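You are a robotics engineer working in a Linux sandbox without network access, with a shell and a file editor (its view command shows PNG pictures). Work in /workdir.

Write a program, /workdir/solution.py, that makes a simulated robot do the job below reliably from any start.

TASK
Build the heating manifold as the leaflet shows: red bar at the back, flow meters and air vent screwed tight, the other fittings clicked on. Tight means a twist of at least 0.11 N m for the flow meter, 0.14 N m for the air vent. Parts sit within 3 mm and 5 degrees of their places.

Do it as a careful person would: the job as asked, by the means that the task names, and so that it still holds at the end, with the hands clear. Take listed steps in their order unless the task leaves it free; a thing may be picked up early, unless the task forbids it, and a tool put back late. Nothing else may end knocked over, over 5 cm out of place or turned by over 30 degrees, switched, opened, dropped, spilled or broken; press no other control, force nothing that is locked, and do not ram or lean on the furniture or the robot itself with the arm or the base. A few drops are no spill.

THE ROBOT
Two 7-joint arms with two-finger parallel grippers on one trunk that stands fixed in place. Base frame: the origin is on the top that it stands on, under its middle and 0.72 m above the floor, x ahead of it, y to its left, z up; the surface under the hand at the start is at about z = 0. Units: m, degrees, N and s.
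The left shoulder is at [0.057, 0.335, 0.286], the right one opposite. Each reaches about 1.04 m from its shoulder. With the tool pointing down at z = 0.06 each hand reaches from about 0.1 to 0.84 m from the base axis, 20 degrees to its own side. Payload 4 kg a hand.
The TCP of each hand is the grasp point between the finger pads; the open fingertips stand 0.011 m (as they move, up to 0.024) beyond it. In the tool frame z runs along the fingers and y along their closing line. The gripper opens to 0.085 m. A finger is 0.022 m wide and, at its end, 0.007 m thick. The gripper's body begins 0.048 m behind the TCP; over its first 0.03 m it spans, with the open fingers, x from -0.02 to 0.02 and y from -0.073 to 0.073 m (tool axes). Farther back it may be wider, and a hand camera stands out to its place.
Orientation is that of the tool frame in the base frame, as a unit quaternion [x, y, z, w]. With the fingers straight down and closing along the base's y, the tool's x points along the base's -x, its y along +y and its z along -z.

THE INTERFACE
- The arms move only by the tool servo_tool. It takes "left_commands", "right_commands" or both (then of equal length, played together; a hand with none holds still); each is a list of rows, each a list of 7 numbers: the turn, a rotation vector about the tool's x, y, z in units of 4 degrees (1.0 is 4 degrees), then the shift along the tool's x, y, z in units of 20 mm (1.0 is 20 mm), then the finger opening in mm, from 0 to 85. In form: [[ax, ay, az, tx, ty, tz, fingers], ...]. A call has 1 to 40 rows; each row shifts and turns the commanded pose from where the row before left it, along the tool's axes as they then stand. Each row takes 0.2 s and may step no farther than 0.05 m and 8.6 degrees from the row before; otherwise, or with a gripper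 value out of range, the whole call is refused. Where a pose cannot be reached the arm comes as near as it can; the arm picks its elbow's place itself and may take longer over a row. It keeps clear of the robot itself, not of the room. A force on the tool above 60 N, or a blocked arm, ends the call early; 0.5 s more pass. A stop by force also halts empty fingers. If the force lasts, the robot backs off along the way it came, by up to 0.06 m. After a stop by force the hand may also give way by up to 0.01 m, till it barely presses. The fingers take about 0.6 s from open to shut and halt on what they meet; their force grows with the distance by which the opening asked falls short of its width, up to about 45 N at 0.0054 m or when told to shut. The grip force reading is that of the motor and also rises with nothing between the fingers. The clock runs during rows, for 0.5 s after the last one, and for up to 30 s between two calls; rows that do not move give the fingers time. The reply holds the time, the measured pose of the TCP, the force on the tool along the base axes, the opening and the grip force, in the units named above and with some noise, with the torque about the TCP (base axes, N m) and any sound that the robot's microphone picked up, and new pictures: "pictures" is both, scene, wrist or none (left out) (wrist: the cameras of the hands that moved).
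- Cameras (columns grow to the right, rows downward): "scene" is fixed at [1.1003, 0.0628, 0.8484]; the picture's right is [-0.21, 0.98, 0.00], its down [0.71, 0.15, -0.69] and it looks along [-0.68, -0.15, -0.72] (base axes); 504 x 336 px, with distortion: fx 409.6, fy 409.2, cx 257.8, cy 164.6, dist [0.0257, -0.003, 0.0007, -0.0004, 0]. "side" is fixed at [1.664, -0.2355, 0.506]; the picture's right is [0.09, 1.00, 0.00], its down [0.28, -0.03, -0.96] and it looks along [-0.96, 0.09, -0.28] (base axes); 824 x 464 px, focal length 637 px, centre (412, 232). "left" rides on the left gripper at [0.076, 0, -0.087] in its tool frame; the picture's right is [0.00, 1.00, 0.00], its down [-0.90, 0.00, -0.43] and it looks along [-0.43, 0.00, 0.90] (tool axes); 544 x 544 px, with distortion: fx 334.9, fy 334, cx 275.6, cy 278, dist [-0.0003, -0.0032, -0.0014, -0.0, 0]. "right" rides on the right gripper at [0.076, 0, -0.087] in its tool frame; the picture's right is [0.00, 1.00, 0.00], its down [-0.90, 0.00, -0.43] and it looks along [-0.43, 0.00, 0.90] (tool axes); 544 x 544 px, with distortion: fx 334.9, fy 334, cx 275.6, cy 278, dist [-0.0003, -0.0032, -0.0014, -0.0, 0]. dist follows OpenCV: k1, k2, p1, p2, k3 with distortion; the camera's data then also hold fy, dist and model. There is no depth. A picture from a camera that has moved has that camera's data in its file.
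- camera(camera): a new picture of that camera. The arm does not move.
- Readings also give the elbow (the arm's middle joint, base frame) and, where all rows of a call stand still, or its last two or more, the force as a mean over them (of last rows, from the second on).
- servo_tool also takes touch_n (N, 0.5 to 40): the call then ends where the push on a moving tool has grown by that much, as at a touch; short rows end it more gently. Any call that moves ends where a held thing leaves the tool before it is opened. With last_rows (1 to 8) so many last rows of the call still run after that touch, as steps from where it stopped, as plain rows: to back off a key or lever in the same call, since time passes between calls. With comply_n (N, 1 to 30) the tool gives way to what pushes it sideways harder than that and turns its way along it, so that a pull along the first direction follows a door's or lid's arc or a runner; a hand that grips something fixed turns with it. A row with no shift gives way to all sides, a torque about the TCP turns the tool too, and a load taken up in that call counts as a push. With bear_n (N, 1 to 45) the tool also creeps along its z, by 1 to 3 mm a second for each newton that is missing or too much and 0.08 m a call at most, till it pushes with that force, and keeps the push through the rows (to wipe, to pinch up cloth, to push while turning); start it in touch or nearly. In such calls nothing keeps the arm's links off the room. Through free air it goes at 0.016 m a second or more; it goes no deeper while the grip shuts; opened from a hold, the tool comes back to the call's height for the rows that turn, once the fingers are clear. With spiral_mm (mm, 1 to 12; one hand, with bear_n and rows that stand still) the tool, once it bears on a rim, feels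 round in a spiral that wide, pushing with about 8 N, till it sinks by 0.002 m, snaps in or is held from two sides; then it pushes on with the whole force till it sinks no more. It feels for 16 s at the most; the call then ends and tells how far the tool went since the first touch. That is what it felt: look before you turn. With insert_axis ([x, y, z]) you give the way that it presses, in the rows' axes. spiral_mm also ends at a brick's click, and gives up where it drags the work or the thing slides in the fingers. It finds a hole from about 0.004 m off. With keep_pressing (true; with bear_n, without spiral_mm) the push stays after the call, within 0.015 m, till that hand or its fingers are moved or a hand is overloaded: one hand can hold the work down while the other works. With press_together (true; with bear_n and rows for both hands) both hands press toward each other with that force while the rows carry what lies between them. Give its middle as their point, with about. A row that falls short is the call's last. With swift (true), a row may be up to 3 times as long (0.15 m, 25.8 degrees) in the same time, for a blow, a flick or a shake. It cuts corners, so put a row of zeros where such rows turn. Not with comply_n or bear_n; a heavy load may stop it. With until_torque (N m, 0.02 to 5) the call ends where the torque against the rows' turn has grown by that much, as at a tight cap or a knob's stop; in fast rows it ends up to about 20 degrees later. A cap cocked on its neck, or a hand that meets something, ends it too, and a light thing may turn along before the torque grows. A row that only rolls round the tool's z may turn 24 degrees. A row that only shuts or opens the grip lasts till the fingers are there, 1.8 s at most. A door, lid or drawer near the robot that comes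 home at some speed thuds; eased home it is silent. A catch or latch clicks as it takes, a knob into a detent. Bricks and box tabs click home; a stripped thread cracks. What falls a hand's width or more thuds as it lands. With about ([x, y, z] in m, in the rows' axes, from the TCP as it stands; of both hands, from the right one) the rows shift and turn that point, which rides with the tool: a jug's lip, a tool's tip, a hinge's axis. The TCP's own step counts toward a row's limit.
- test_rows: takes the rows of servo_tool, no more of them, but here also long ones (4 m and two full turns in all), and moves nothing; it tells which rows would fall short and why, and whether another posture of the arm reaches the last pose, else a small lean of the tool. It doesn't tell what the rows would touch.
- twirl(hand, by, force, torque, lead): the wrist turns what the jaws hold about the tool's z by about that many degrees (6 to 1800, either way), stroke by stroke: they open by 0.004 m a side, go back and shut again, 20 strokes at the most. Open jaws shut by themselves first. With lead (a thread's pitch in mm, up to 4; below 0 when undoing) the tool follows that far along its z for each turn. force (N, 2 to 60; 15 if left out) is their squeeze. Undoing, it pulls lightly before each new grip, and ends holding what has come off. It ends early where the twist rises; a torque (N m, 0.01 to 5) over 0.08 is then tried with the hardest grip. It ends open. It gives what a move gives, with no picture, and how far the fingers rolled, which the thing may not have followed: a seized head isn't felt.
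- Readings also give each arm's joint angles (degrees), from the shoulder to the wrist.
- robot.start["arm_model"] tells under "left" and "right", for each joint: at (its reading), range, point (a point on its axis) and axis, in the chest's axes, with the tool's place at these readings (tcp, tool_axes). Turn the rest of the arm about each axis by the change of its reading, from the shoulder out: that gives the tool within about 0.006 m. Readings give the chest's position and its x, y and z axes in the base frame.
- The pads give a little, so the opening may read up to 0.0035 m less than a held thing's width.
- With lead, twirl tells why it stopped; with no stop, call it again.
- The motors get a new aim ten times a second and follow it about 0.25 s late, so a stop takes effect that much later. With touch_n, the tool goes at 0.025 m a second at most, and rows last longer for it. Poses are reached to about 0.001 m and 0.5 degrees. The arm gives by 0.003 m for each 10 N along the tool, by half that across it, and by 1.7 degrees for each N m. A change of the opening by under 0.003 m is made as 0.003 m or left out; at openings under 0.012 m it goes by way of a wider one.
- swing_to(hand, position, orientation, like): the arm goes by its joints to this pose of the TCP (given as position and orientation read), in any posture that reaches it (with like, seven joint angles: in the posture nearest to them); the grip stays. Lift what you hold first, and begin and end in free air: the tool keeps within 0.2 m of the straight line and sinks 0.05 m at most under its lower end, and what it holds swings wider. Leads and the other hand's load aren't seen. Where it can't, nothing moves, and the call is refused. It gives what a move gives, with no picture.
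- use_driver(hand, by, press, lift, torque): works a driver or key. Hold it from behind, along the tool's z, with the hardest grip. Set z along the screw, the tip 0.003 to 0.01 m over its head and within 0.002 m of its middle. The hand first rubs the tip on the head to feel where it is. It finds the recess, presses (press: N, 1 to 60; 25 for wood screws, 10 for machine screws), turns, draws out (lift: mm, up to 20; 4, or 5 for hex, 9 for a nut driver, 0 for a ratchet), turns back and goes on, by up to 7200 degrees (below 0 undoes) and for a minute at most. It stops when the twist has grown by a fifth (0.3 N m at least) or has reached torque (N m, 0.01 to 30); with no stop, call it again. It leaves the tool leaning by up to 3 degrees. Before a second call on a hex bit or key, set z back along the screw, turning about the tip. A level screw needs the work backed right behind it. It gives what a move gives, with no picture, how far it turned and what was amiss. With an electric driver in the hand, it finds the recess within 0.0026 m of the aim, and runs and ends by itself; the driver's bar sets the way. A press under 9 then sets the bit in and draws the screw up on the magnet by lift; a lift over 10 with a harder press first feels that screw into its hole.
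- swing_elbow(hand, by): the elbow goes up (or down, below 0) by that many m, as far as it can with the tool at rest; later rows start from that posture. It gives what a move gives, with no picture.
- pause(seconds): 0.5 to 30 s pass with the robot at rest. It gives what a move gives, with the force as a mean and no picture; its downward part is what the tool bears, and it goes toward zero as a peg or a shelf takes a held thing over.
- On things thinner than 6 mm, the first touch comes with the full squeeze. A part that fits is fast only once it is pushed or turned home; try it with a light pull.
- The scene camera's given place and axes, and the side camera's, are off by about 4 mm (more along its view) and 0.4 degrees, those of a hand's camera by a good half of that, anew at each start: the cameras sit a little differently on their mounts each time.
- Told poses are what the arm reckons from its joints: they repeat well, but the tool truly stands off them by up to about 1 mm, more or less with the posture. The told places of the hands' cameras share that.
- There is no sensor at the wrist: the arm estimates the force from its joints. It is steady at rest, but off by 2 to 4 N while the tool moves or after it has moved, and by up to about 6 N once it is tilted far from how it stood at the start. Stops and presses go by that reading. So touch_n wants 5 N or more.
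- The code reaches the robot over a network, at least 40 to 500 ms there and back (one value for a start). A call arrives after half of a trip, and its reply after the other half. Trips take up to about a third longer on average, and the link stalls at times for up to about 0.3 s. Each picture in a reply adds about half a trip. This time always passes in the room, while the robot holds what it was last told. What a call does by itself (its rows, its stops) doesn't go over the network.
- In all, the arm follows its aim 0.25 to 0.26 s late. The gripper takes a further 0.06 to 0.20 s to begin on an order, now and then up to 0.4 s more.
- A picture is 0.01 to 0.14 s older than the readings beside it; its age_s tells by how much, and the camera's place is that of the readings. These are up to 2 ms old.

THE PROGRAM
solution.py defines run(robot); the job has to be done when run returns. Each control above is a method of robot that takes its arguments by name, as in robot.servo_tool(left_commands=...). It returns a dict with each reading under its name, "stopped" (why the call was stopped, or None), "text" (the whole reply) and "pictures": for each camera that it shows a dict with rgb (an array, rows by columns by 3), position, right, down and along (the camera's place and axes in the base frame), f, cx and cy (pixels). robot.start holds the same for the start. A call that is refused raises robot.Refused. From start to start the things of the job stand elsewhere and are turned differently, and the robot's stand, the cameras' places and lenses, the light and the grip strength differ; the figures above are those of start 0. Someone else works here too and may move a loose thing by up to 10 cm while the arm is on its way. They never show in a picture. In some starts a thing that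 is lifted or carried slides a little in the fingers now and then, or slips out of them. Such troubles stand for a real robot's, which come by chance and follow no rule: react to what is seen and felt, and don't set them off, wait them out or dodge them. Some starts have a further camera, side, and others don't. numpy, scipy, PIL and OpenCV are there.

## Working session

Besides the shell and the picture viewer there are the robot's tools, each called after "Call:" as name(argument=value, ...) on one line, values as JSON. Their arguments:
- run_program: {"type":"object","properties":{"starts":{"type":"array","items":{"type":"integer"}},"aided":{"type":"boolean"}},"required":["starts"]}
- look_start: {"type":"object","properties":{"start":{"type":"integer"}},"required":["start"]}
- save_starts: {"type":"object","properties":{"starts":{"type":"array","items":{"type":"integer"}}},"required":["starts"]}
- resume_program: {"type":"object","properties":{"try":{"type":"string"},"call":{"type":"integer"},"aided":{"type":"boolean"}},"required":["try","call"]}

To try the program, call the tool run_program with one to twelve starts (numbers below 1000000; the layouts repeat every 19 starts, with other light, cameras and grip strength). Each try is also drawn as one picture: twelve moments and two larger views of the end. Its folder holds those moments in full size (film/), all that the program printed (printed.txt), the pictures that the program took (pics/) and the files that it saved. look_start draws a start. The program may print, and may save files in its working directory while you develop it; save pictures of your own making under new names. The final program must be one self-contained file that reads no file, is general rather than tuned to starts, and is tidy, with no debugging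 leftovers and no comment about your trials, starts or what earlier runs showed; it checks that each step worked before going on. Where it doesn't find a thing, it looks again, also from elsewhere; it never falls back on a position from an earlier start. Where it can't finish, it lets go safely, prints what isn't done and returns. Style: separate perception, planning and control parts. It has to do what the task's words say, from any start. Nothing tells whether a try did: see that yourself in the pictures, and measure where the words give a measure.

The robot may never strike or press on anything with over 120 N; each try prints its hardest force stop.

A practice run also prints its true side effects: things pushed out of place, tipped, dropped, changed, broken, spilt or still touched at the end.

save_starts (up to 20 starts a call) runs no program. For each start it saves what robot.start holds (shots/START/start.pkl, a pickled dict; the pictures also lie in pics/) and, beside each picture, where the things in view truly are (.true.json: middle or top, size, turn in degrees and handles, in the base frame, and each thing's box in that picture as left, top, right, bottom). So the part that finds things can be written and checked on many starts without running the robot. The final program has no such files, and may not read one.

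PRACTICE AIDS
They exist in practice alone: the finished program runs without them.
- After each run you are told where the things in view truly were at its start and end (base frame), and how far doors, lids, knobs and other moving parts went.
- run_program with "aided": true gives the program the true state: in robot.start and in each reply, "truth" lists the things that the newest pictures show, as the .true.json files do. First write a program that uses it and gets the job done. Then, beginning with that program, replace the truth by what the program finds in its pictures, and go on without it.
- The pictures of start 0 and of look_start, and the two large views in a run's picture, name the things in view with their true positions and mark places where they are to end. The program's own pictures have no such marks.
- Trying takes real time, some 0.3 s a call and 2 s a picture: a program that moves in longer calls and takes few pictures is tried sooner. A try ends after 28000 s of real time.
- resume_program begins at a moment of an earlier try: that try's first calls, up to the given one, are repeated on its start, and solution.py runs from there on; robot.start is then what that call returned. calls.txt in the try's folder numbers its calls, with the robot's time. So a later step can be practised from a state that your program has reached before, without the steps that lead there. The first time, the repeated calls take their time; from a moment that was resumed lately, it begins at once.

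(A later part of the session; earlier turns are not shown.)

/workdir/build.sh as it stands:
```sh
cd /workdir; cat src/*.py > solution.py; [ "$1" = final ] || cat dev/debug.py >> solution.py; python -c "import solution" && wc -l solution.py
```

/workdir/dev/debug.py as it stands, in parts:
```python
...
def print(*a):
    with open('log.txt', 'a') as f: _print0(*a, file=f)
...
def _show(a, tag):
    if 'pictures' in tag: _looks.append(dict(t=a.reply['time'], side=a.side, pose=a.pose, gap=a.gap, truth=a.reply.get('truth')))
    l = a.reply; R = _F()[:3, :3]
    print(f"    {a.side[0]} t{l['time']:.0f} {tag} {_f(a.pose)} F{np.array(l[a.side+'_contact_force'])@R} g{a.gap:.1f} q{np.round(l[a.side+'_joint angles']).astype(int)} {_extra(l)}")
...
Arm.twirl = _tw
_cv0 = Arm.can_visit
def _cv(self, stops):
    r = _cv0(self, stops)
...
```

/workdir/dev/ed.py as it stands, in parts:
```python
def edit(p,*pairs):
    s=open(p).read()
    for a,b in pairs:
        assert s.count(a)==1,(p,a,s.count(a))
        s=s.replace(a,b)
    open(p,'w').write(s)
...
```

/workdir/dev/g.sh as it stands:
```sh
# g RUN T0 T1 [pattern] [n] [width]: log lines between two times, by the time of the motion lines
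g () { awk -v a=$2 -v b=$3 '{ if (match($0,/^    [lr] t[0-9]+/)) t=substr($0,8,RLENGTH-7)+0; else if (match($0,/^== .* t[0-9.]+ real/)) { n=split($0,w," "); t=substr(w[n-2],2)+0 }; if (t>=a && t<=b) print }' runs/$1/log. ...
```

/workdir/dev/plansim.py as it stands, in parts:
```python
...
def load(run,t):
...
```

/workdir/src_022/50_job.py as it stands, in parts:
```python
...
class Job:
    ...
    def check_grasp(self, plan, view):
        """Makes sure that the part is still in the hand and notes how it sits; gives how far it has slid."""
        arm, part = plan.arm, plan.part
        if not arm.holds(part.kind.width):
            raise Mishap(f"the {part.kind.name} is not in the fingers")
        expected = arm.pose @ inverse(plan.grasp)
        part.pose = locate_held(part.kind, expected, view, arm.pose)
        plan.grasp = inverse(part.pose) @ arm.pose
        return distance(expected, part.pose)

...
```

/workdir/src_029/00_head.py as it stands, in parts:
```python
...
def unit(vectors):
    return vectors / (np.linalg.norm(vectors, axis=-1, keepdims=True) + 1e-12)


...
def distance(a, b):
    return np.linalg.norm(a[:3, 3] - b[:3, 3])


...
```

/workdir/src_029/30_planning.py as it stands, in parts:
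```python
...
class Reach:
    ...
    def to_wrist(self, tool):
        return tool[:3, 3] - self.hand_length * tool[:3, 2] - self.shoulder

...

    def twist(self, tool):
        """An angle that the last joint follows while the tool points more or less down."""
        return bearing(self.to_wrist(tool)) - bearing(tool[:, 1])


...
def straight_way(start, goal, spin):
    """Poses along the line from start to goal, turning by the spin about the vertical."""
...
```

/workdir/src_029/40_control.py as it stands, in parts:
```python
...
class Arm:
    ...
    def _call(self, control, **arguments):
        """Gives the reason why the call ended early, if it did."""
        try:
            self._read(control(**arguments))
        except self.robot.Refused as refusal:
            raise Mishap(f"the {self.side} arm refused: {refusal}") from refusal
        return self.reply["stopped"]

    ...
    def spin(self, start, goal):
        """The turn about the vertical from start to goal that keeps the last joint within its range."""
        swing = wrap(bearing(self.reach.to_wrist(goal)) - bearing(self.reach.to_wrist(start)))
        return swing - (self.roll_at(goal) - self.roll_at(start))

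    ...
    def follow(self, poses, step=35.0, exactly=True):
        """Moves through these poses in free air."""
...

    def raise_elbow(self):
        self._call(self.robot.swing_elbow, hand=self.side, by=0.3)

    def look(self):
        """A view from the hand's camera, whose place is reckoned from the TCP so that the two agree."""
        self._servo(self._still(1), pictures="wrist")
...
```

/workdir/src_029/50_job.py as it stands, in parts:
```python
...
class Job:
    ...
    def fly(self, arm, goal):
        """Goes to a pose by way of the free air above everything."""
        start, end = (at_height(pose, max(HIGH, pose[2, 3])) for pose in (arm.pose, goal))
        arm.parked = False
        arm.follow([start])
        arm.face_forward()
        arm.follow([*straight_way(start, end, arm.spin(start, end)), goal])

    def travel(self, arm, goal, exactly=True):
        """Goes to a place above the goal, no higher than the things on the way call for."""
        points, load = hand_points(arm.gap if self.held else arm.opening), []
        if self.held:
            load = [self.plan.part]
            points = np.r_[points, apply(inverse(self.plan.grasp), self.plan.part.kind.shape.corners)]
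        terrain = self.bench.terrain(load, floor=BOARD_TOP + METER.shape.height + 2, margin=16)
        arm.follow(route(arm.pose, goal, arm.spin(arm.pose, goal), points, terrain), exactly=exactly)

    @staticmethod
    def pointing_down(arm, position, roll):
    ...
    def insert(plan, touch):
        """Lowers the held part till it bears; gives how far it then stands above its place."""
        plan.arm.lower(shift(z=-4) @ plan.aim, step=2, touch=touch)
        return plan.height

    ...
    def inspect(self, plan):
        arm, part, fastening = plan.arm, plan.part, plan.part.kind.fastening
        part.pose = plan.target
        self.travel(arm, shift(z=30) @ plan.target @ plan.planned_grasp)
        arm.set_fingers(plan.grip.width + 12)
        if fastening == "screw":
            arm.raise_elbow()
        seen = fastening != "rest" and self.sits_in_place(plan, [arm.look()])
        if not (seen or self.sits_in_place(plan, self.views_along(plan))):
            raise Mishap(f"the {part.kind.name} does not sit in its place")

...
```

View /workdir/runs/029_start85/film.png

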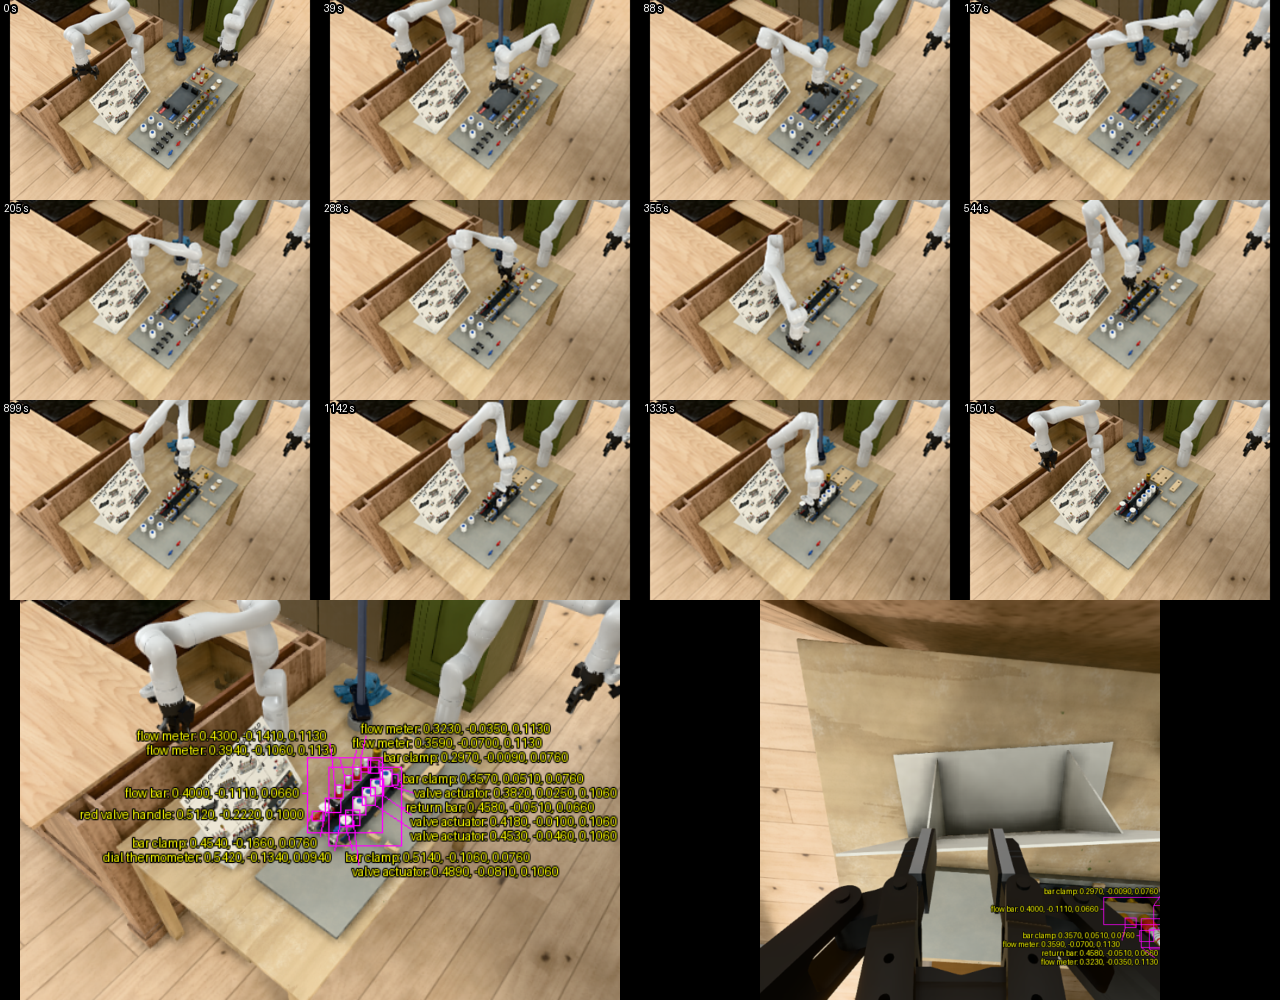

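```bash
cd /workdir && . dev/g.sh; awk '{ if (match($0,/^    [lr] t[0-9]+/)) t=substr($0,8,RLENGTH-7)+0; if (t>=285 && t<=375) print }' runs/029_start85/log.txt | cut -c1-170 | grep -v HELD; cat runs/029_start85/printed.txt; ls runs/029_start85/film
```

```text
    r t285 3r  (108.9,46.2,89.1|-179.9|0.0,0.3) F[ 2.8 -0.1 -0.3] g48.1 q[ 11  54 -71 112  60  62  26] 
    r t286 1r  (108.8,46.1,89.1|-179.9|-0.4,-0.0) F[ 1.1  0.8 -0.3] g60.0 q[ 11  54 -71 112  59  62  26] 
    r t288 6r  (108.5,46.1,119.6|-179.9|0.3,-0.0) F[ 0.7  2.  -0.7] g60.0 q[ 10  51 -74 110  55  65  29] 
    r t289 1r pictures (108.5,46.1,119.6|-179.9|0.3,-0.0) F[ 0.8  2.1 -0.9] g60.0 q[ 10  51 -74 110  55  65  29] 
  LOC plate+2 (-2.6,3.8,18.1|0.2|-0.0,0.0) d[ 0.  -0.   0.1] s0.73
  LOC plate+0 (-2.6,3.9,17.9|0.2|-0.0,0.0) d[ 0.   0.1 -0.1] s0.63
  LOC bar clamp+0 (108.5,46.2,62.6|0.2|-0.0,0.0) d[ 0.2 -0.1 -0.4] s0.77
== bar clamp at (111, -42) mm on the plate t288.9 real 428
  PLAN fit bar clamp t0>0 w48/64.0 right part(-275.7,-111.5,18.0|179.9|-0.0,0.0) tool(-275.7,-111.5,44.2|-0.1|-0.0,0.0) aim(108.5,-37.7,89.2|-179.8|-0.0,0.0) cost 7 0.0s
    r t290 1r  (108.5,46.1,119.6|-179.9|0.3,-0.0) F[ 0.6  1.9 -0.8] g64.1 q[ 10  51 -74 110  55  65  29] 
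    r t296 29r  (-275.6,-112.0,113.8|0.2|-0.1,0.1) F[ 1.2 -0.9  0. ] g64.1 q[  3  58 -31  54  27  74 -73] 
    r t297 1r pictures (-275.6,-112.0,114.1|0.2|-0.1,0.1) F[ 1.2 -0.9  0.2] g64.1 q[  3  58 -31  54  27  74 -73] 
  LOC bar clamp+0 (-276.1,-111.2,17.8|-179.8|-0.0,0.0) d[-0.5  0.3 -0.2] s0.87
    r t301 17r touch_n (-276.6,-111.1,43.5|0.2|-0.1,0.1) F[1.1 0.1 0.8] g64.1 q[  3  63 -29  58  28  65 -74] 
    r t302 1r pictures (-276.7,-111.3,43.8|0.2|-0.1,0.1) F[ 1.1 -0.1  0.8] g64.1 q[  3  63 -29  58  28  65 -74] 
  LOC bar clamp+0 (-276.0,-111.5,17.6|-179.8|-0.0,0.0) d[ 0.1 -0.2 -0.4] s0.86
    r t303 3r  (-275.2,-111.4,44.0|0.2|-0.1,0.1) F[-0.4  0.6 -0.8] g64.1 q[  3  63 -29  58  28  65 -74] 
    r t305 1r  (-275.3,-111.4,44.0|0.2|-0.1,0.1) F[-0.   0.4 -0.5] g48.1 q[  3  63 -29  58  28  65 -74] 
    r t306 1r pictures (-275.3,-111.4,44.0|0.2|-0.1,0.1) F[ 0.1  0.5 -0.4] g48.1 q[  3  63 -29  58  28  65 -74] 
  GRIP bar clamp (-276.1,-111.4,18.0|-179.6|-0.0,0.0) d[-0.2  0.  -0. ] s0.83
    r t308 4r touch_n (-275.1,-111.0,59.3|0.2|-0.1,0.1) F[ 3.3  0.  -2.9] g48.1 q[  3  62 -29  58  27  67 -74] 
    r t315 33r  (67.4,-39.0,128.7|180.0|0.1,-0.3) F[ 0.1  0.3 -0.9] g48.1 q[ 10  56 -71  93  55  73  43] 
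    r t316 1r pictures (67.3,-39.2,129.0|180.0|0.1,-0.2) F[ 0.2  0.2 -0.9] g48.1 q[ 10  56 -71  93  55  73  43] 
  LOC plate+3 (-3.0,3.9,18.1|0.2|-0.0,0.0) d[-0.4 -0.1  0.1] s0.74
  LOC plate+1 (-2.9,3.8,17.9|0.2|-0.0,0.0) d[ 0.1 -0.1 -0.1] s0.74
    r t318 6r  (107.9,-38.0,130.7|179.9|0.5,0.1) F[ 1.3  0.5 -1. ] g48.1 q[ 16  55 -70  93  54  72  39] 
    r t320 7r touch_n (107.1,-37.7,109.5|-179.6|-0.0,-0.3) F[1.7 0.3 1.8] g48.1 q[ 16  57 -69  94  56  71  38] 
    r t320 1r pictures (107.0,-37.8,109.8|-179.6|-0.1,-0.1) F[1.6 0.4 1.9] g48.1 q[ 16  57 -69  94  56  71  38] 
    r t324 15r touch_n (108.3,-38.1,90.1|179.9|0.5,0.1) F[-0.1  1.4  1.6] g48.1 q[ 17  58 -67  95  58  68  36] stopped in row 15 (right hand): TOUCH; 
    r t326 6r  (108.3,-38.2,90.0|179.9|0.4,0.2) F[-0.7  2.8  6.9] g48.1 q[ 17  58 -67  95  58  68  36] 
    r t328 6r  (108.3,-38.4,89.9|179.9|0.4,0.3) F[-1.3  4.8 12.9] g48.1 q[ 17  58 -67  95  58  68  36] 
    r t329 6r  (108.1,-37.9,88.8|179.9|0.2,0.1) F[-0.2  5.6 15.9] g48.1 q[ 16  58 -67  95  58  68  36] heard: snap
    r t331 4r  (108.1,-37.9,88.9|179.9|0.1,0.1) F[-0.2  2.2  8.8] g48.1 q[ 16  58 -67  95  58  68  36] 
    r t332 3r  (108.1,-37.9,88.9|179.9|-0.1,0.1) F[-0.5  1.1  2. ] g48.1 q[ 16  58 -67  95  58  68  36] 
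    r t333 1r  (108.3,-38.1,87.7|179.7|0.5,-0.0) F[1.1 0.7 0.6] g60.0 q[ 17  58 -67  95  58  68  36] 
    r t335 6r  (107.9,-38.6,120.5|-179.6|-0.1,0.1) F[ 2.5  0.8 -0.9] g60.0 q[ 16  56 -69  94  55  70  39] 
    r t336 1r pictures (107.9,-38.6,120.6|-179.6|-0.1,0.1) F[ 2.5  0.8 -0.8] g60.0 q[ 16  56 -69  94  55  70  39] 
  LOC plate+3 (-2.7,3.5,18.2|0.2|-0.0,0.0) d[ 0.2 -0.3  0.2] s0.69
  LOC plate+1 (-2.7,3.6,17.7|0.2|-0.0,0.0) d[-0.   0.1 -0.3] s0.67
  LOC bar clamp+0 (108.6,-38.0,62.7|0.2|-0.0,0.0) d[ 0.2  0.1 -0.3] s0.80
== bar clamp at (-111, 42) mm on the plate t335.6 real 507
  PLAN fit bar clamp t0>0 w48/64.0 right part(-419.9,-110.9,18.0|0.0|0.0,0.0) tool(-418.5,-110.9,45.1|-180.0|6.0,0.0) aim(-112.5,45.2,90.1|-179.8|6.0,0.0) cost 59 0.0s
    r t337 1r  (108.1,-38.4,120.5|-179.6|-0.1,0.2) F[ 1.3  1.1 -0.8] g64.1 q[ 16  56 -69  94  55  70  39] 
    r t343 30r  (-418.7,-110.6,115.5|-179.8|6.0,-0.2) F[ 1.6 -0.5 -0.4] g64.1 q[ -3  75 -62  26  64  90 115] 
    r t344 1r pictures (-418.4,-110.7,115.1|-179.8|6.0,-0.2) F[ 1.7 -0.4 -0.5] g64.1 q[ -3  75 -62  26  64  90 115] 
  LOC bar clamp+0 (-420.0,-111.4,17.7|0.4|0.0,-0.0) d[-0.1 -0.4 -0.3] s0.88
    r t348 17r touch_n (-418.7,-112.9,49.2|-179.8|6.0,0.4) F[ 1.1 -0.1  2. ] g64.1 q[ -5  79 -63  32  66  83 112] the right upper arm leant on something, up to 32 N | har
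    r t349 1r pictures (-418.7,-112.9,49.2|-179.8|6.0,0.4) F[1.1 0.  1.9] g64.1 q[ -5  79 -63  32  66  83 112] the right upper arm leant on something, up to 32 N | hardes
  LOC bar clamp+0 (-419.8,-111.4,17.7|0.4|0.0,-0.0) d[ 0.2 -0.  -0.3] s0.86
    r t351 7r  (-418.6,-111.8,44.9|-179.8|6.0,0.4) F[ 1.3 -2.1  2.3] g64.1 q[ -5  79 -63  33  66  83 111] the right upper arm leant on something, up to 34 N | hardest pre
    r t353 1r  (-418.3,-111.3,44.4|-179.6|6.3,0.5) F[ 2.8 -0.1  1.3] g48.1 q[ -6  79 -63  34  67  82 111] the right upper arm leant on something, up to 34 N | hardest pre
    r t353 1r pictures (-418.4,-111.3,44.4|-179.6|6.3,0.5) F[2.7 0.  1.3] g48.1 q[ -6  79 -63  34  67  82 111] the right upper arm leant on something, up to 31 N | hardes
  GRIP bar clamp (-419.9,-111.3,18.0|0.4|0.0,-0.0) d[-0.1  0.1 -0. ] s0.81
    r t355 4r touch_n (-418.6,-110.9,57.6|-179.7|6.2,0.4) F[ 0.3  2.2 -1.5] g48.1 q[ -5  78 -63  33  66  84 111] the right upper arm leant on something, up to 31 N | hard
    r t360 24r  (-152.3,45.7,137.2|179.9|6.0,0.2) F[ 0.6 -1.3  0.4] g48.1 q[-20  51 -73 103  59  71  63] the right upper arm leant on something, up to 20 N | hardest pres
    r t361 1r pictures (-152.4,45.7,137.2|179.9|6.0,0.2) F[ 0.6 -1.2  0.5] g48.1 q[-20  51 -73 103  59  71  63] hardest press of base, trunk or arm so far: 34 N
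  LOC plate+4 (-2.4,4.1,17.9|0.2|-0.0,0.0) d[ 0.3  0.5 -0.1] s0.72
  LOC plate+2 (-2.7,4.3,17.8|0.2|-0.0,0.0) d[-0.2  0.2 -0.2] s0.70
    r t363 6r  (-111.7,46.6,131.4|-179.6|6.1,0.6) F[ 0.2 -0.5  0.6] g48.1 q[-16  50 -72 107  59  69  56] hardest press of base, trunk or arm so far: 34 N
    r t365 7r touch_n (-112.0,45.2,110.7|-179.6|6.1,0.6) F[1.1 1.  1. ] g48.1 q[-15  51 -70 108  61  67  55] hardest press of base, trunk or arm so far: 34 N
    r t366 1r pictures (-112.1,45.2,110.9|-179.6|6.1,0.6) F[1.1 1.1 0.9] g48.1 q[-15  51 -70 108  61  67  55] hardest press of base, trunk or arm so far: 34 N
    r t369 15r touch_n (-112.1,45.8,90.5|179.9|6.5,0.2) F[2.3 0.8 1.2] g48.1 q[-13  53 -68 109  64  65  52] hardest press of base, trunk or arm so far: 34 N | stopped in 
    r t371 6r  (-112.2,45.7,90.4|179.9|6.6,0.4) F[3.2 0.5 6. ] g48.1 q[-13  53 -68 109  64  65  52] hardest press of base, trunk or arm so far: 34 N
    r t373 6r  (-111.8,45.8,89.3|180.0|6.3,0.6) F[ 3.6  3.3 11.9] g48.1 q[-14  53 -68 109  64  65  52] heard: snap | hardest press of base, trunk or arm so far: 34 N
    r t374 3r  (-111.8,45.8,89.3|179.7|6.3,0.6) F[3.8 2.6 5.6] g48.1 q[-14  53 -68 109  64  65  52] hardest press of base, trunk or arm so far: 34 N
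    r t375 1r  (-111.8,45.8,89.3|179.7|6.3,0.6) F[0.9 0.9 0.9] g60.0 q[-14  53 -68 109  64  65  52] hardest press of base, trunk or arm so far: 34 N
END t1501 real 2222 cpu 68 open 0
00_0s.png
01_39s.png
02_88s.png
03_137s.png
04_205s.png
05_288s.png
06_355s.png
07_544s.png
08_899s.png
09_1142s.png
10_1335s.png
11_1501s.png
```

View /workdir/runs/029_start85/film/06_355s.png

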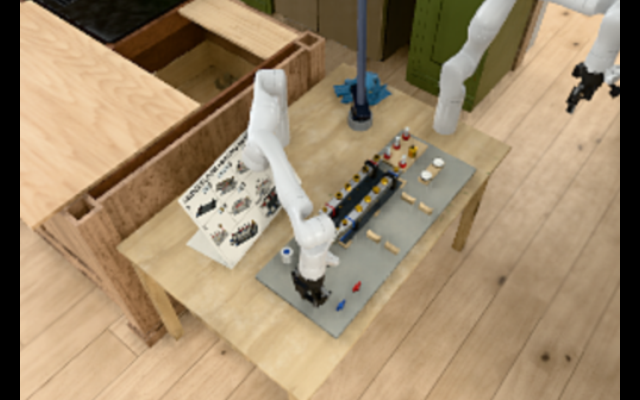

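```bash
cd /workdir && cat > dev/elbow.py <<'EOF'
import re, sys, glob, numpy as np
for f in sorted(sum([glob.glob(f'runs/{r}_start*/log.txt') for r in sys.argv[1:]], [])):
    rows = []
    for l in open(f):
        m = re.match(r'    ([lr]) t(\d+) .*?\((-?[\d.]+),(-?[\d.]+),(-?[\d.]+)\|.*? q\[([^\]]*)\]', l)
        if m:
            q = [int(x) for x in re.findall(r'-?\d+', m[6])]
            rows.append((286 + 421 * np.cos(np.radians(q[1])), m[1], int(m[2]), float(m[3]), float(m[4]), float(m[5]), q))
    rows.sort()
    out = []
    for r in rows:
        if all(abs(r[2] - o[2]) > 25 for o in out): out.append(r)
        if len(out) == 2: break
    print(f.split('/')[1], *[f"| z{r[0]:.0f} {r[1]} t{r[2]} ({r[3]:.0f},{r[4]:.0f},{r[5]:.0f}) {r[6]}" for r in out])
EOF
python dev/elbow.py 029 028 027; python - <<'EOF'
import pickle, glob
s = pickle.load(open(sorted(glob.glob('/workdir/shots/*/start.pkl'))[0], 'rb'))
print(s['arm_model']['right']['range'])
EOF
```

```text
027_start19 | z301 l t1213 (-53,-120,50) [-23, 88, -74, 95, 36, 41, 72] | z402 r t1334 (-61,-118,58) [37, 74, -31, 45, 39, 109, 8]
027_start20 | z402 l t571 (109,-97,61) [-17, 74, -49, 93, -6, 59, 117] | z409 r t406 (-137,-155,57) [18, 73, 8, 35, -25, 102, -30]
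027_start21 | z257 r t1742 (-163,-210,61) [83, 94, 85, 80, -45, 40, -59] | z395 r t2478 (-358,-204,47) [31, 75, 49, 35, 149, -69, -54]
027_start22 | z416 r t2955 (-359,-198,48) [26, 72, 26, 35, -8, 66, -61] | z423 r t293 (-322,-119,45) [-4, 71, -50, 48, 48, 76, 103]
027_start23 | z444 l t328 (-309,-116,43) [41, 68, -10, 39, 10, 73, 42] | z457 l t1483 (296,-119,59) [-22, 66, 10, 53, -28, 94, -26]
027_start24 | z416 r t3323 (-365,-193,47) [24, 72, 22, 34, -3, 66, -63] | z444 r t669 (-373,-113,44) [11, 68, 12, 38, -11, 74, -49]
027_start25 | z437 l t366 (-327,-126,43) [40, 69, -14, 38, 13, 74, 41] | z464 l t1809 (-348,-45,59) [36, 65, -38, 54, 36, 71, 22]
027_start27 | z444 l t334 (-323,-115,44) [41, 68, -10, 38, 10, 74, 43] | z471 l t1508 (-346,-33,60) [39, 64, -30, 53, 28, 70, 26]
027_start33 | z444 l t286 (-336,-127,44) [45, 68, 6, 38, -6, 74, 49] | z450 l t388 (-334,-125,44) [45, 67, 6, 41, -6, 72, 52]
027_start35 | z423 l t2634 (98,-95,53) [12, 71, -16, 51, -162, -106, 0] | z430 l t2381 (-29,-142,55) [-30, 70, -42, 98, -36, 36, 131]
027_start37 | z374 r t1214 (6,-201,45) [6, 78, -44, 59, -17, 36, 90] | z388 l t903 (283,-213,40) [34, 76, 48, 68, 9, 59, -109]
027_start54 | z330 r t570 (-22,-212,44) [-10, 84, -66, 78, 25, 27, 65] | z395 l t362 (-273,-126,44) [28, 75, -62, 50, 60, 80, 17]
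028_start57 | z271 r t1075 (339,-196,49) [18, 92, -74, 89, 53, 19, 43] | z430 r t2073 (-357,-193,45) [4, 70, -30, 39, -151, -76, -68]
028_start58 | z402 r t1727 (-316,-86,47) [-7, 74, 0, 38, -30, 94, -48] | z402 r t2130 (-372,-187,47) [31, 74, 61, 46, 129, -72, -38]
028_start59 | z409 r t1596 (-364,-197,48) [29, 73, 39, 36, -21, 67, -56] | z423 r t306 (-324,-117,43) [-4, 71, -47, 49, 46, 75, 104]
028_start60 | z402 r t223 (-26,-207,70) [16, 74, -70, 55, 65, 84, 68] | z416 r t1609 (-360,-198,46) [26, 72, 28, 35, -9, 66, -61]
028_start61 | z545 r t124 (-130,-50,190) [70, 52, 64, 71, -45, 83, -117] | z573 l t199 (-23,-134,70) [11, 47, -16, 83, 15, 52, 59]
028_start62 | z409 r t1594 (-354,-187,47) [29, 73, 39, 36, -21, 66, -57] | z430 r t270 (-314,-107,61) [-5, 70, -50, 48, 48, 77, 104]
028_start63 | z430 l t469 (-323,-110,44) [39, 70, -18, 36, 17, 75, 41] | z437 l t358 (-323,-106,44) [39, 69, -17, 38, 17, 74, 40]
028_start65 | z430 l t422 (-316,-119,44) [38, 70, -24, 37, 24, 76, 39] | z437 l t309 (-316,-117,44) [38, 69, -20, 38, 19, 74, 39]
028_start71 | z409 r t2121 (-404,-130,52) [55, 73, 50, 69, -2, 72, -116] | z423 l t284 (-322,-111,44) [36, 71, -28, 38, 27, 76, 37]
028_start73 | z352 r t669 (-226,-148,44) [-37, 81, -68, 95, -150, -34, -109] | z402 r t773 (-211,-148,44) [-7, 74, -77, 83, -107, -80, 18]
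028_start74 | z388 r t377 (-423,-103,46) [-6, 76, -60, 42, 70, 78, 103] | z416 r t235 (-34,-188,69) [17, 72, -66, 56, 61, 81, 68]
028_start75 | z437 l t278 (-327,-111,45) [38, 69, -20, 38, 19, 74, 39] | z471 l t327 (-279,-112,43) [33, 64, -20, 50, 20, 68, 39]
029_start76 | z430 r t351 (-406,-129,44) [-11, 70, -49, 53, 47, 74, 107] | z450 r t1432 (-357,-210,45) [16, 67, 12, 41, -12, 73, -52]
029_start77 | z359 r t1594 (-366,-207,46) [-1, 80, -69, 34, -107, -86, 105] | z374 r t1551 (-288,-206,46) [-3, 78, -70, 45, -112, -85, 96]
029_start78 | z366 r t450 (-366,-112,43) [-6, 79, -67, 36, 65, 86, 108] | z374 r t296 (-318,-112,43) [-8, 78, -72, 48, 69, 85, 98]
029_start79 | z359 r t299 (-326,-119,44) [-8, 80, -75, 48, 72, 86, 97] | z374 r t351 (-277,-119,44) [-8, 78, -74, 57, 71, 84, 88]
029_start80 | z423 l t265 (-314,-116,44) [36, 71, -28, 37, 27, 76, 37] | z457 l t307 (-266,-117,44) [30, 66, -29, 51, 28, 69, 36]
029_start81 | z395 r t254 (-316,-106,61) [-7, 75, -67, 48, 64, 84, 99] | z402 r t1454 (-356,-187,48) [29, 74, 42, 34, -24, 68, -56]
029_start82 | z430 l t278 (-324,-119,44) [38, 70, -21, 38, 20, 75, 39] | z471 l t324 (-275,-119,44) [33, 64, -22, 51, 21, 68, 39]
029_start83 | z366 r t397 (-409,-113,45) [-5, 79, -62, 32, 66, 84, 112] | z402 r t346 (-266,-113,45) [-7, 74, -66, 57, 63, 79, 91]
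029_start84 | z437 l t259 (-322,-111,43) [39, 69, -16, 38, 16, 74, 41] | z471 l t303 (-274,-110,45) [34, 64, -17, 51, 16, 67, 42]
029_start85 | z366 r t348 (-419,-113,49) [-5, 79, -63, 32, 66, 83, 112] | z374 r t388 (-372,-112,46) [-6, 78, -65, 37, 63, 85, 108]
029_start86 | z388 r t267 (-325,-119,44) [-8, 76, -67, 49, 64, 82, 98] | z409 r t1452 (-364,-199,48) [29, 73, 40, 36, -22, 67, -56]
029_start88 | z374 r t304 (-315,-112,45) [-8, 78, -70, 49, 67, 84, 98] | z402 r t248 (-19,-199,69) [16, 74, -71, 56, 66, 84, 67]
[[-175.0, 175.0], [-126.0, 126.0], [-175.0, 175.0], [2.0, 145.0], [-175.0, 175.0], [-117.0, 117.0], [-175.0, 175.0]]
```

```bash
cd /workdir && grep -B1 -A1 swing_elbow runs/029_start85/calls.txt | cut -c1-200 | head -30; grep -h -i "refused" runs/02[789]_*/log.txt | cut -c1-200 | sort | uniq -c | head; awk '{ if (match($0,/^    [lr] t[0-9]+/)) t=substr($0,8,RLENGTH-7)+0; if (t>=540 && t<=555) print }' runs/029_start85/log.txt | cut -c1-170; cat dev/ed.py; cat dev/x_slip.py
```

```text
212 545.3 s servo_tool
213 546.5 s swing_elbow
214 547.3 s servo_tool
--
232 671.7 s servo_tool
233 673.4 s swing_elbow
234 674.2 s servo_tool
--
253 800.1 s servo_tool
254 801.0 s swing_elbow
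255 801.8 s servo_tool
--
273 928.9 s servo_tool
274 929.8 s swing_elbow
275 930.6 s servo_tool
--
294 1058.9 s servo_tool
295 1060.4 s swing_elbow
296 1061.1 s servo_tool
--
453 1357.6 s servo_tool
454 1359.1 s swing_elbow
455 1361.6 s servo_tool
    r t544 24r  (-76.6,45.5,181.7|-180.0|0.2,0.1) F[ 0.2  0.9 -1.7] g22.3 q[  2  27 -35 103  18  56  90] hardest press of base, trunk or arm so far: 34 N
    r t545 1r  (-76.6,45.5,181.7|-180.0|0.2,0.1) F[ 0.2  0.9 -1.7] g27.5 q[  2  27 -35 103  18  56  90] hardest press of base, trunk or arm so far: 34 N
    r t547 1r pictures (-77.0,45.6,181.3|-180.0|0.2,0.1) F[ 0.6  1.2 -0.3] g27.5 q[  9  25 -25 103  13  55  95] hardest press of base, trunk or arm so far: 34 N
  LOC plate+6 (-3.1,4.3,17.4|0.2|-0.0,0.0) d[-0.5  0.4 -0.6] s0.72
  LOC flow bar+0 (-3.7,46.6,45.9|0.2|-0.0,0.0) d[-0.6  0.2 -0.1] s0.71
  LOC flow meter+0 (-78.6,46.5,81.4|0.2|-0.0,0.0) d[0.1 0.2 0.2] s0.82
== flow meter at (-25, 0) mm on the flow bar t547.3 real 910
  PLAN fit flow meter t0>0 w15/31.0 right part(213.9,44.5,20.0|0.0|-0.0,-0.0) tool(213.9,44.5,79.3|-180.0|-0.0,-0.0) aim(-28.7,46.5,140.5|-179.8|-0.0,0.0) cost 7 0.1s
    r t549 1r  (-76.9,45.7,181.3|-180.0|0.2,0.1) F[ 0.6  1.2 -0.3] g31.6 q[  9  25 -25 103  13  55  95] hardest press of base, trunk or arm so far: 34 N
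    r t553 18r  (213.8,44.3,120.1|-179.9|-0.1,-0.3) F[0.6 1.7 0.5] g31.6 q[ 50  32 -25 105  18  47  51] hardest press of base, trunk or arm so far: 34 N
    r t554 1r pictures (213.7,44.5,120.1|-179.9|-0.1,-0.3) F[0.6 1.7 0.5] g31.6 q[ 50  32 -25 105  18  47  51] hardest press of base, trunk or arm so far: 34 N
  LOC flow meter+0 (214.0,44.9,20.0|0.0|-0.0,0.0) d[0.1 0.4 0. ] s0.73
def edit(p,*pairs):
    s=open(p).read()
    for a,b in pairs:
        assert s.count(a)==1,(p,a,s.count(a))
        s=s.replace(a,b)
    open(p,'w').write(s)
def between(p,a,b,new):
    s=open(p).read(); i=s.index(a); j=s.index(b,i) if b else len(s); open(p,'w').write(s[:i]+new+s[j:])

import random as _random
_rng = [None]; _dropped = set(); _seat = [None]
_P = dict(rest=0.15, click=0.17, screw=0.2)
_fit1 = Job.fit
def _fit2(self, seat):
    _seat[0] = seat; return _fit1(self, seat)
Job.fit = _fit2
_fo0 = Arm.follow
def _fo(self, poses, step=35.0, **kw):
    j = _J[0]
    if j and j.held and j.plan.arm is self and j.plan.tries == 1 and j.plan.final and _seat[0] not in _dropped and len(poses) > 3:
        _dropped.add(_seat[0])
        rng = _rng[0] = _rng[0] or _random.Random(int(1e4 * abs(j.bench.frame[0, 3])))
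        kind = j.plan.part.kind
        if rng.random() < _P[kind.fastening]:
            rows = self._rows(poses, step)
            k = min(len(rows), 38, 3 + (rng.randint(0, 5) if kind.fastening == 'rest' else rng.choice([rng.randint(0, 4), rng.randint(0, 9)])))
            rows = rows[:k]; wide = min(85.0, j.plan.grip.width + 25)
            for r in rows[-3:]: r[6] = wide
            self.opening = wide
            self._servo(rows + self._still(2))
            self.set_fingers(0)
            print(f'## DROP {kind.name} at row {k} t{_now():.0f}')
            raise Mishap('dev drop')
    return _fo0(self, poses, step, **kw)
Arm.follow = _fo
def _assemble(self):
    for seat in self.bench.open_seats():
        try: self.persist(self.fit, seat)
        except Mishap:
            print(f'## GIVEUP {seat} t{_now():.0f}'); _print0('GIVEUP', seat, f't{_now():.0f}')
            if seat.kind.fastening == 'rest': raise
            self.back_off()
            if self.held: self.put_back(self.plan)
            for p in self.bench.loose(seat.kind):
                if not p.stands: self.bench.forget(p)
            self.bench.parts.append(Part(seat.kind, self.bench.target(seat), seat))
```

```bash
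cd /workdir && awk '{ if (match($0,/^    [lr] t[0-9]+/)) t=substr($0,8,RLENGTH-7)+0; if (t>=238 && t<=300) print }' runs/029_start81/log.txt | cut -c1-200 | grep -v HELD | head -60; awk '{ if (match($0,/^    [lr] t[0-9]+/)) t=substr($0,8,RLENGTH-7)+0; if (t>=1355 && t<=1368) print }' runs/029_start85/log.txt | cut -c1-130
```

```text
    r t239 9r  (-109.7,-31.4,160.3|-179.7|-0.0,0.1) F[1.1 0.6 1.9] g84.8 q[-10  57 -75  86  55  80  67] 
    r t240 1r pictures (-109.6,-31.4,160.4|-179.7|-0.0,0.1) F[1.  0.7 1.9] g84.8 q[-10  57 -75  86  55  80  67] 
    r t243 11r  (49.6,-32.2,159.3|-179.8|0.1,0.0) F[ 0.2 -2.  -1.1] g84.8 q[  6  54 -74  91  53  76  47] 
    r t244 1r pictures (49.6,-32.1,159.2|-179.8|-0.0,-0.0) F[ 0.2 -2.2 -0.9] g84.8 q[  6  54 -74  91  53  76  47] 
  LOC plate+1 (4.3,10.7,18.1|0.2|0.0,-0.0) d[-0.2  0.   0.1] s0.73
  LOC plate+0 (4.4,10.6,18.0|0.2|0.0,-0.0) d[ 0.1 -0.1 -0. ] s0.70
  LOC return bar+0 (5.2,-31.4,46.0|0.2|0.0,-0.0) d[ 0.6 -0.1 -0. ] s0.65
== bar clamp at (111, 42) mm on the plate t243.6 real 350
  PLAN fit bar clamp t0>0 w48/64.0 right part(-316.2,-106.0,18.0|0.0|-0.0,0.0) tool(-316.2,-106.0,44.2|-180.0|-0.0,0.0) aim(115.3,53.0,89.2|-179.8|0.0,-0.0) cost 9 0.1s
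    r t245 1r  (49.6,-32.1,159.2|-179.8|-0.0,0.1) F[ 0.1 -2.2 -0.9] g64.8 q[  6  54 -74  91  53  76  47] 
    r t250 22r  (-317.9,-104.8,115.0|-179.8|-0.0,-0.0) F[1.8 2.1 1.2] g64.8 q[ -6  71 -68  44  61  89 101] 
    r t250 1r pictures (-317.8,-104.9,115.3|-179.8|0.1,0.0) F[1.7 2.1 1.3] g64.8 q[ -6  71 -68  44  61  89 101] 
  LOC bar clamp+0 (-316.2,-105.9,17.8|0.2|-0.0,0.0) d[ 0.   0.1 -0.2] s0.88
    r t254 17r touch_n (-315.9,-106.4,60.7|-179.8|0.0,0.3) F[1.3 1.2 2.6] g64.8 q[ -7  75 -67  48  64  84  99] stopped in row 16 (right hand): TOUCH; 
!! MISHAP the fingers met something beside the bar clamp t254
Trouble: the fingers met something beside the bar clamp.
    r t256 6r  (-316.0,-106.0,100.6|179.7|0.0,-0.4) F[ 0.6  0.4 -0.5] g64.8 q[ -6  72 -67  45  62  88 100] 
== bar clamp at (111, 42) mm on the plate t258.7 real 370
    r t265 30r  (-356.5,-66.3,229.8|0.2|-0.0,0.1) F[2.6 1.5 0.4] g64.8 q[ 10  54  15  34 -12  92 -47] 
    r t266 1r  (-356.5,-66.3,229.8|0.2|-0.0,0.1) F[2.8 1.6 0.4] g85.3 q[ 10  54  15  34 -12  92 -47] 
    r t267 1r pictures (-356.4,-66.4,229.8|0.2|-0.0,0.1) F[2.5 1.6 0.5] g85.3 q[ 10  54  15  34 -12  92 -47] 
    r t269 6r  (-310.5,-97.5,230.1|0.2|-0.0,0.1) F[-0.5 -0.1  0. ] g85.3 q[ 15  54  15  36 -12  92 -51] 
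    r t270 1r pictures (-310.5,-97.4,230.2|0.2|-0.0,0.1) F[-0.4 -0.1 -0.1] g85.3 q[ 15  54  15  36 -12  92 -51] 
    r t272 7r  (-246.4,-106.1,229.7|-0.2|-0.0,-0.3) F[ 1.6  0.3 -0.3] g85.3 q[ 22  49  17  46 -13  87 -56] 
    r t273 1r pictures (-246.3,-106.0,229.8|-0.2|-0.0,-0.3) F[ 1.4  0.6 -0.4] g85.3 q[ 22  49  17  46 -13  87 -56] 
  LOC bar clamp+0 (-412.4,-106.6,18.0|-179.7|0.0,0.0) d[-0.2 -0.3  0. ] s0.90
  LOC bar clamp+0 (-268.5,-105.9,17.7|-179.7|-0.0,0.0) d[-0.2 -0.4 -0.3] s0.93
  LOC bar clamp+0 (-364.4,-106.4,17.8|-179.7|0.0,0.0) d[-0.2 -0.2 -0.2] s0.89
  LOC valve actuator+0 (-263.9,-23.9,18.2|0.0|-0.0,0.0) d[-0.1 -0.2  0.2] s0.95
  LOC valve actuator+0 (-338.9,-24.1,18.0|0.0|0.0,0.0) d[-0.3  0.1 -0. ] s0.94
  LOC valve actuator+0 (-264.2,51.2,18.3|0.0|-0.0,0.0) d[-0.1  0.   0.3] s0.93
  LOC valve actuator+0 (-339.3,50.9,18.1|0.0|0.0,0.0) d[-0.3  0.2  0.1] s0.93
  LOC red valve handle+0 (-283.2,-186.1,17.8|-0.9|0.0,0.0) d[-0.1 -0.4 -0.2] s0.76
  LOC blue valve handle+0 (-363.3,-186.3,17.8|0.2|-0.0,0.0) d[-0.   0.1 -0.2] s0.72
  DET bar clamp 0.6s (-268.5,-105.9,18.0|0.3|-0.0,-0.0)0.93 (-321.7,-158.1,18.0|-0.5|0.0,0.0)0.92 (-412.4,-106.6,18.0|0.3|0.0,0.0)0.90 (-364.4,-106.4,18.0|-179.7|0.0,0.0)0.89
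  ASTRAY bar clamp 45.9s (-321.7,-158.1,18.0|-0.5|0.0,0.0)0.92/588 t0 (-268.5,-105.9,18.0|0.3|-0.0,-0.0)0.93/577 t0 (-364.4,-106.4,18.0|-179.7|0.0,0.0)0.89/540 t0
  NOTE bar clamp (-321.7,-158.1,18.0|-0.5|0.0,0.0) t0
  PLAN fit bar clamp t0>0 w48/64.0 right part(-268.5,-105.9,18.0|-179.7|-0.0,0.0) tool(-268.5,-105.9,44.2|0.3|-0.0,0.0) aim(115.3,53.0,89.2|-179.8|0.0,-0.0) cost 7 0.0s
    r t1355 21r  (-289.5,-191.2,118.3|-0.3|6.0,-0.2) F[ 0.5  0.2 -0.6] g0.0 q[ 26  68  35  27 -27  86 -57] hardest press of base, 
!! MISHAP the right arm was stopped: stopped in row 4 (right hand): the held thing left the tool; the commanded pose is now the me
Trouble: the right arm was stopped: stopped in row 4 (right hand): the held thing left the tool; the commanded pose is now the mea
    r t1356 1r  (-289.6,-191.2,118.0|-0.3|5.8,-0.3) F[ 1.4 -0.1  0.2] g8.1 q[ 26  69  35  27 -27  86 -57] hardest press of base, t
    r t1358 7r  (-289.1,-191.3,158.1|-0.3|5.8,-0.3) F[ 0.8  0.9 -1. ] g8.1 q[ 24  68  34  20 -27  92 -58] hardest press of base, t
== red valve handle at (-192, 0) mm on the flow bar t1359.1 real 2045
    r t1362 9r  (-307.6,-105.2,229.2|-0.3|-0.0,0.1) F[ 0.6 -0.8 -1.7] g8.1 q[ 16  53  14  37 -11  91 -53] hardest press of base, t
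    r t1363 1r  (-307.6,-105.2,228.8|-0.3|-0.1,0.1) F[ 0.6 -0.6 -1.6] g85.3 q[ 16  53  14  37 -11  91 -53] hardest press of base, 
    r t1364 1r pictures (-307.6,-105.2,228.9|-0.3|-0.1,0.1) F[ 0.6 -0.7 -1.7] g85.3 q[ 16  53  14  37 -11  91 -53] hardest press o
    r t1366 6r  (-263.5,-137.3,230.1|0.1|0.1,0.0) F[ 1.4  1.8 -0.1] g85.3 q[ 20  54  14  35 -11  92 -58] hardest press of base, tr
    r t1366 1r pictures (-263.5,-137.2,230.0|0.1|-0.0,-0.0) F[ 1.3  1.8 -0.1] g85.3 q[ 20  54  14  35 -11  92 -58] hardest press o
    r t1368 6r  (-209.5,-162.0,230.3|0.1|0.1,0.0) F[-1.3  0.9  0.3] g85.3 q[ 25  54  14  35 -11  92 -63] hardest press of base, tr
```

```bash
cd /workdir && python - <<'EOF'
exec(open('dev/ed.py').read())
edit('src/30_planning.py', ('''    def twist(self, tool):
''', '''    def sag(self, tool, elbow):
        """How far the elbow lies below the highest place that it could swing to."""
        axis = unit(self.to_wrist(tool))
        outward = np.cross(axis, np.cross(elbow - self.shoulder, axis))
        return np.linalg.norm(outward) * np.linalg.norm(axis[:2]) - outward[2]

    def twist(self, tool):
'''))
edit('src/40_control.py', ('''    def raise_elbow(self):
        self._call(self.robot.swing_elbow, hand=self.side, by=0.3)
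''', '''    def raise_elbow(self):
        """The elbow sinks to one side as the hand turns; this lifts it well clear of the leaflet again."""
        if self.reach.sag(self.pose, 1000 * np.array(self.reply[f"{self.side}_elbow"])) > 15:
            self._call(self.robot.swing_elbow, hand=self.side, by=0.3)
'''))
edit('src/50_job.py', ('''        arm.follow([*straight_way(start, end, arm.spin(start, end)), goal])
''', '''        arm.follow([*straight_way(start, end, arm.spin(start, end)), goal])
        arm.raise_elbow()
'''), ('''points, terrain), exactly=exactly)
''', '''points, terrain), exactly=exactly)
        arm.raise_elbow()
'''), ('''        arm, part, fastening = plan.arm, plan.part, plan.part.kind.fastening
        part.pose = plan.target
''', '''        arm, part = plan.arm, plan.part
        part.pose = plan.target
'''), ('''        if fastening == "screw":
            arm.raise_elbow()
        seen = fastening != "rest" and''', '''        seen = part.kind.fastening != "rest" and'''))
edit('dev/debug.py', ('''_cv0 = Arm.can_visit
''', '''_re0 = Arm.raise_elbow
def _re(self):
    r, p = self.reply, self.pose; sag = lambda: self.reach.sag(self.pose, 1000 * np.array(self.reply[self.side + '_elbow']))
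    s = sag(); _re0(self)
    if self.reply is not r: _show(self, f"elbow {s:.0f}>{sag():.0f} moved {distance(p, self.pose):.1f}")
Arm.raise_elbow = _re
_cv0 = Arm.can_visit
'''))
EOF
sh build.sh; python - <<'EOF'
import pickle, glob, sys
sys.path.insert(0,'/workdir')
import numpy as np, solution as S
s = pickle.load(open(sorted(glob.glob('/workdir/shots/*/start.pkl'))[0], 'rb'))
class R: start = s
for side in ('left','right'):
    a = S.Arm(R, side); print(a.reach.sag(a.pose, 1000*np.array(s[side+'_elbow'])), s[side+'_elbow'], s[side+'_joint angles'])
EOF
cat log.txt; rm -f log.txt
```

```text
1834 solution.py
26.106451565451096 [0.196, 0.419, 0.6741] [-29.8, 23.4, -74.1, 86.3, 22.5, 87.2, 135.8]
12.668011346362533 [0.1878, -0.379, 0.684] [-17.6, 19.7, -54.3, 91.7, 16.2, 77.0, 141.1]cat: log.txt: No such file or directory
```

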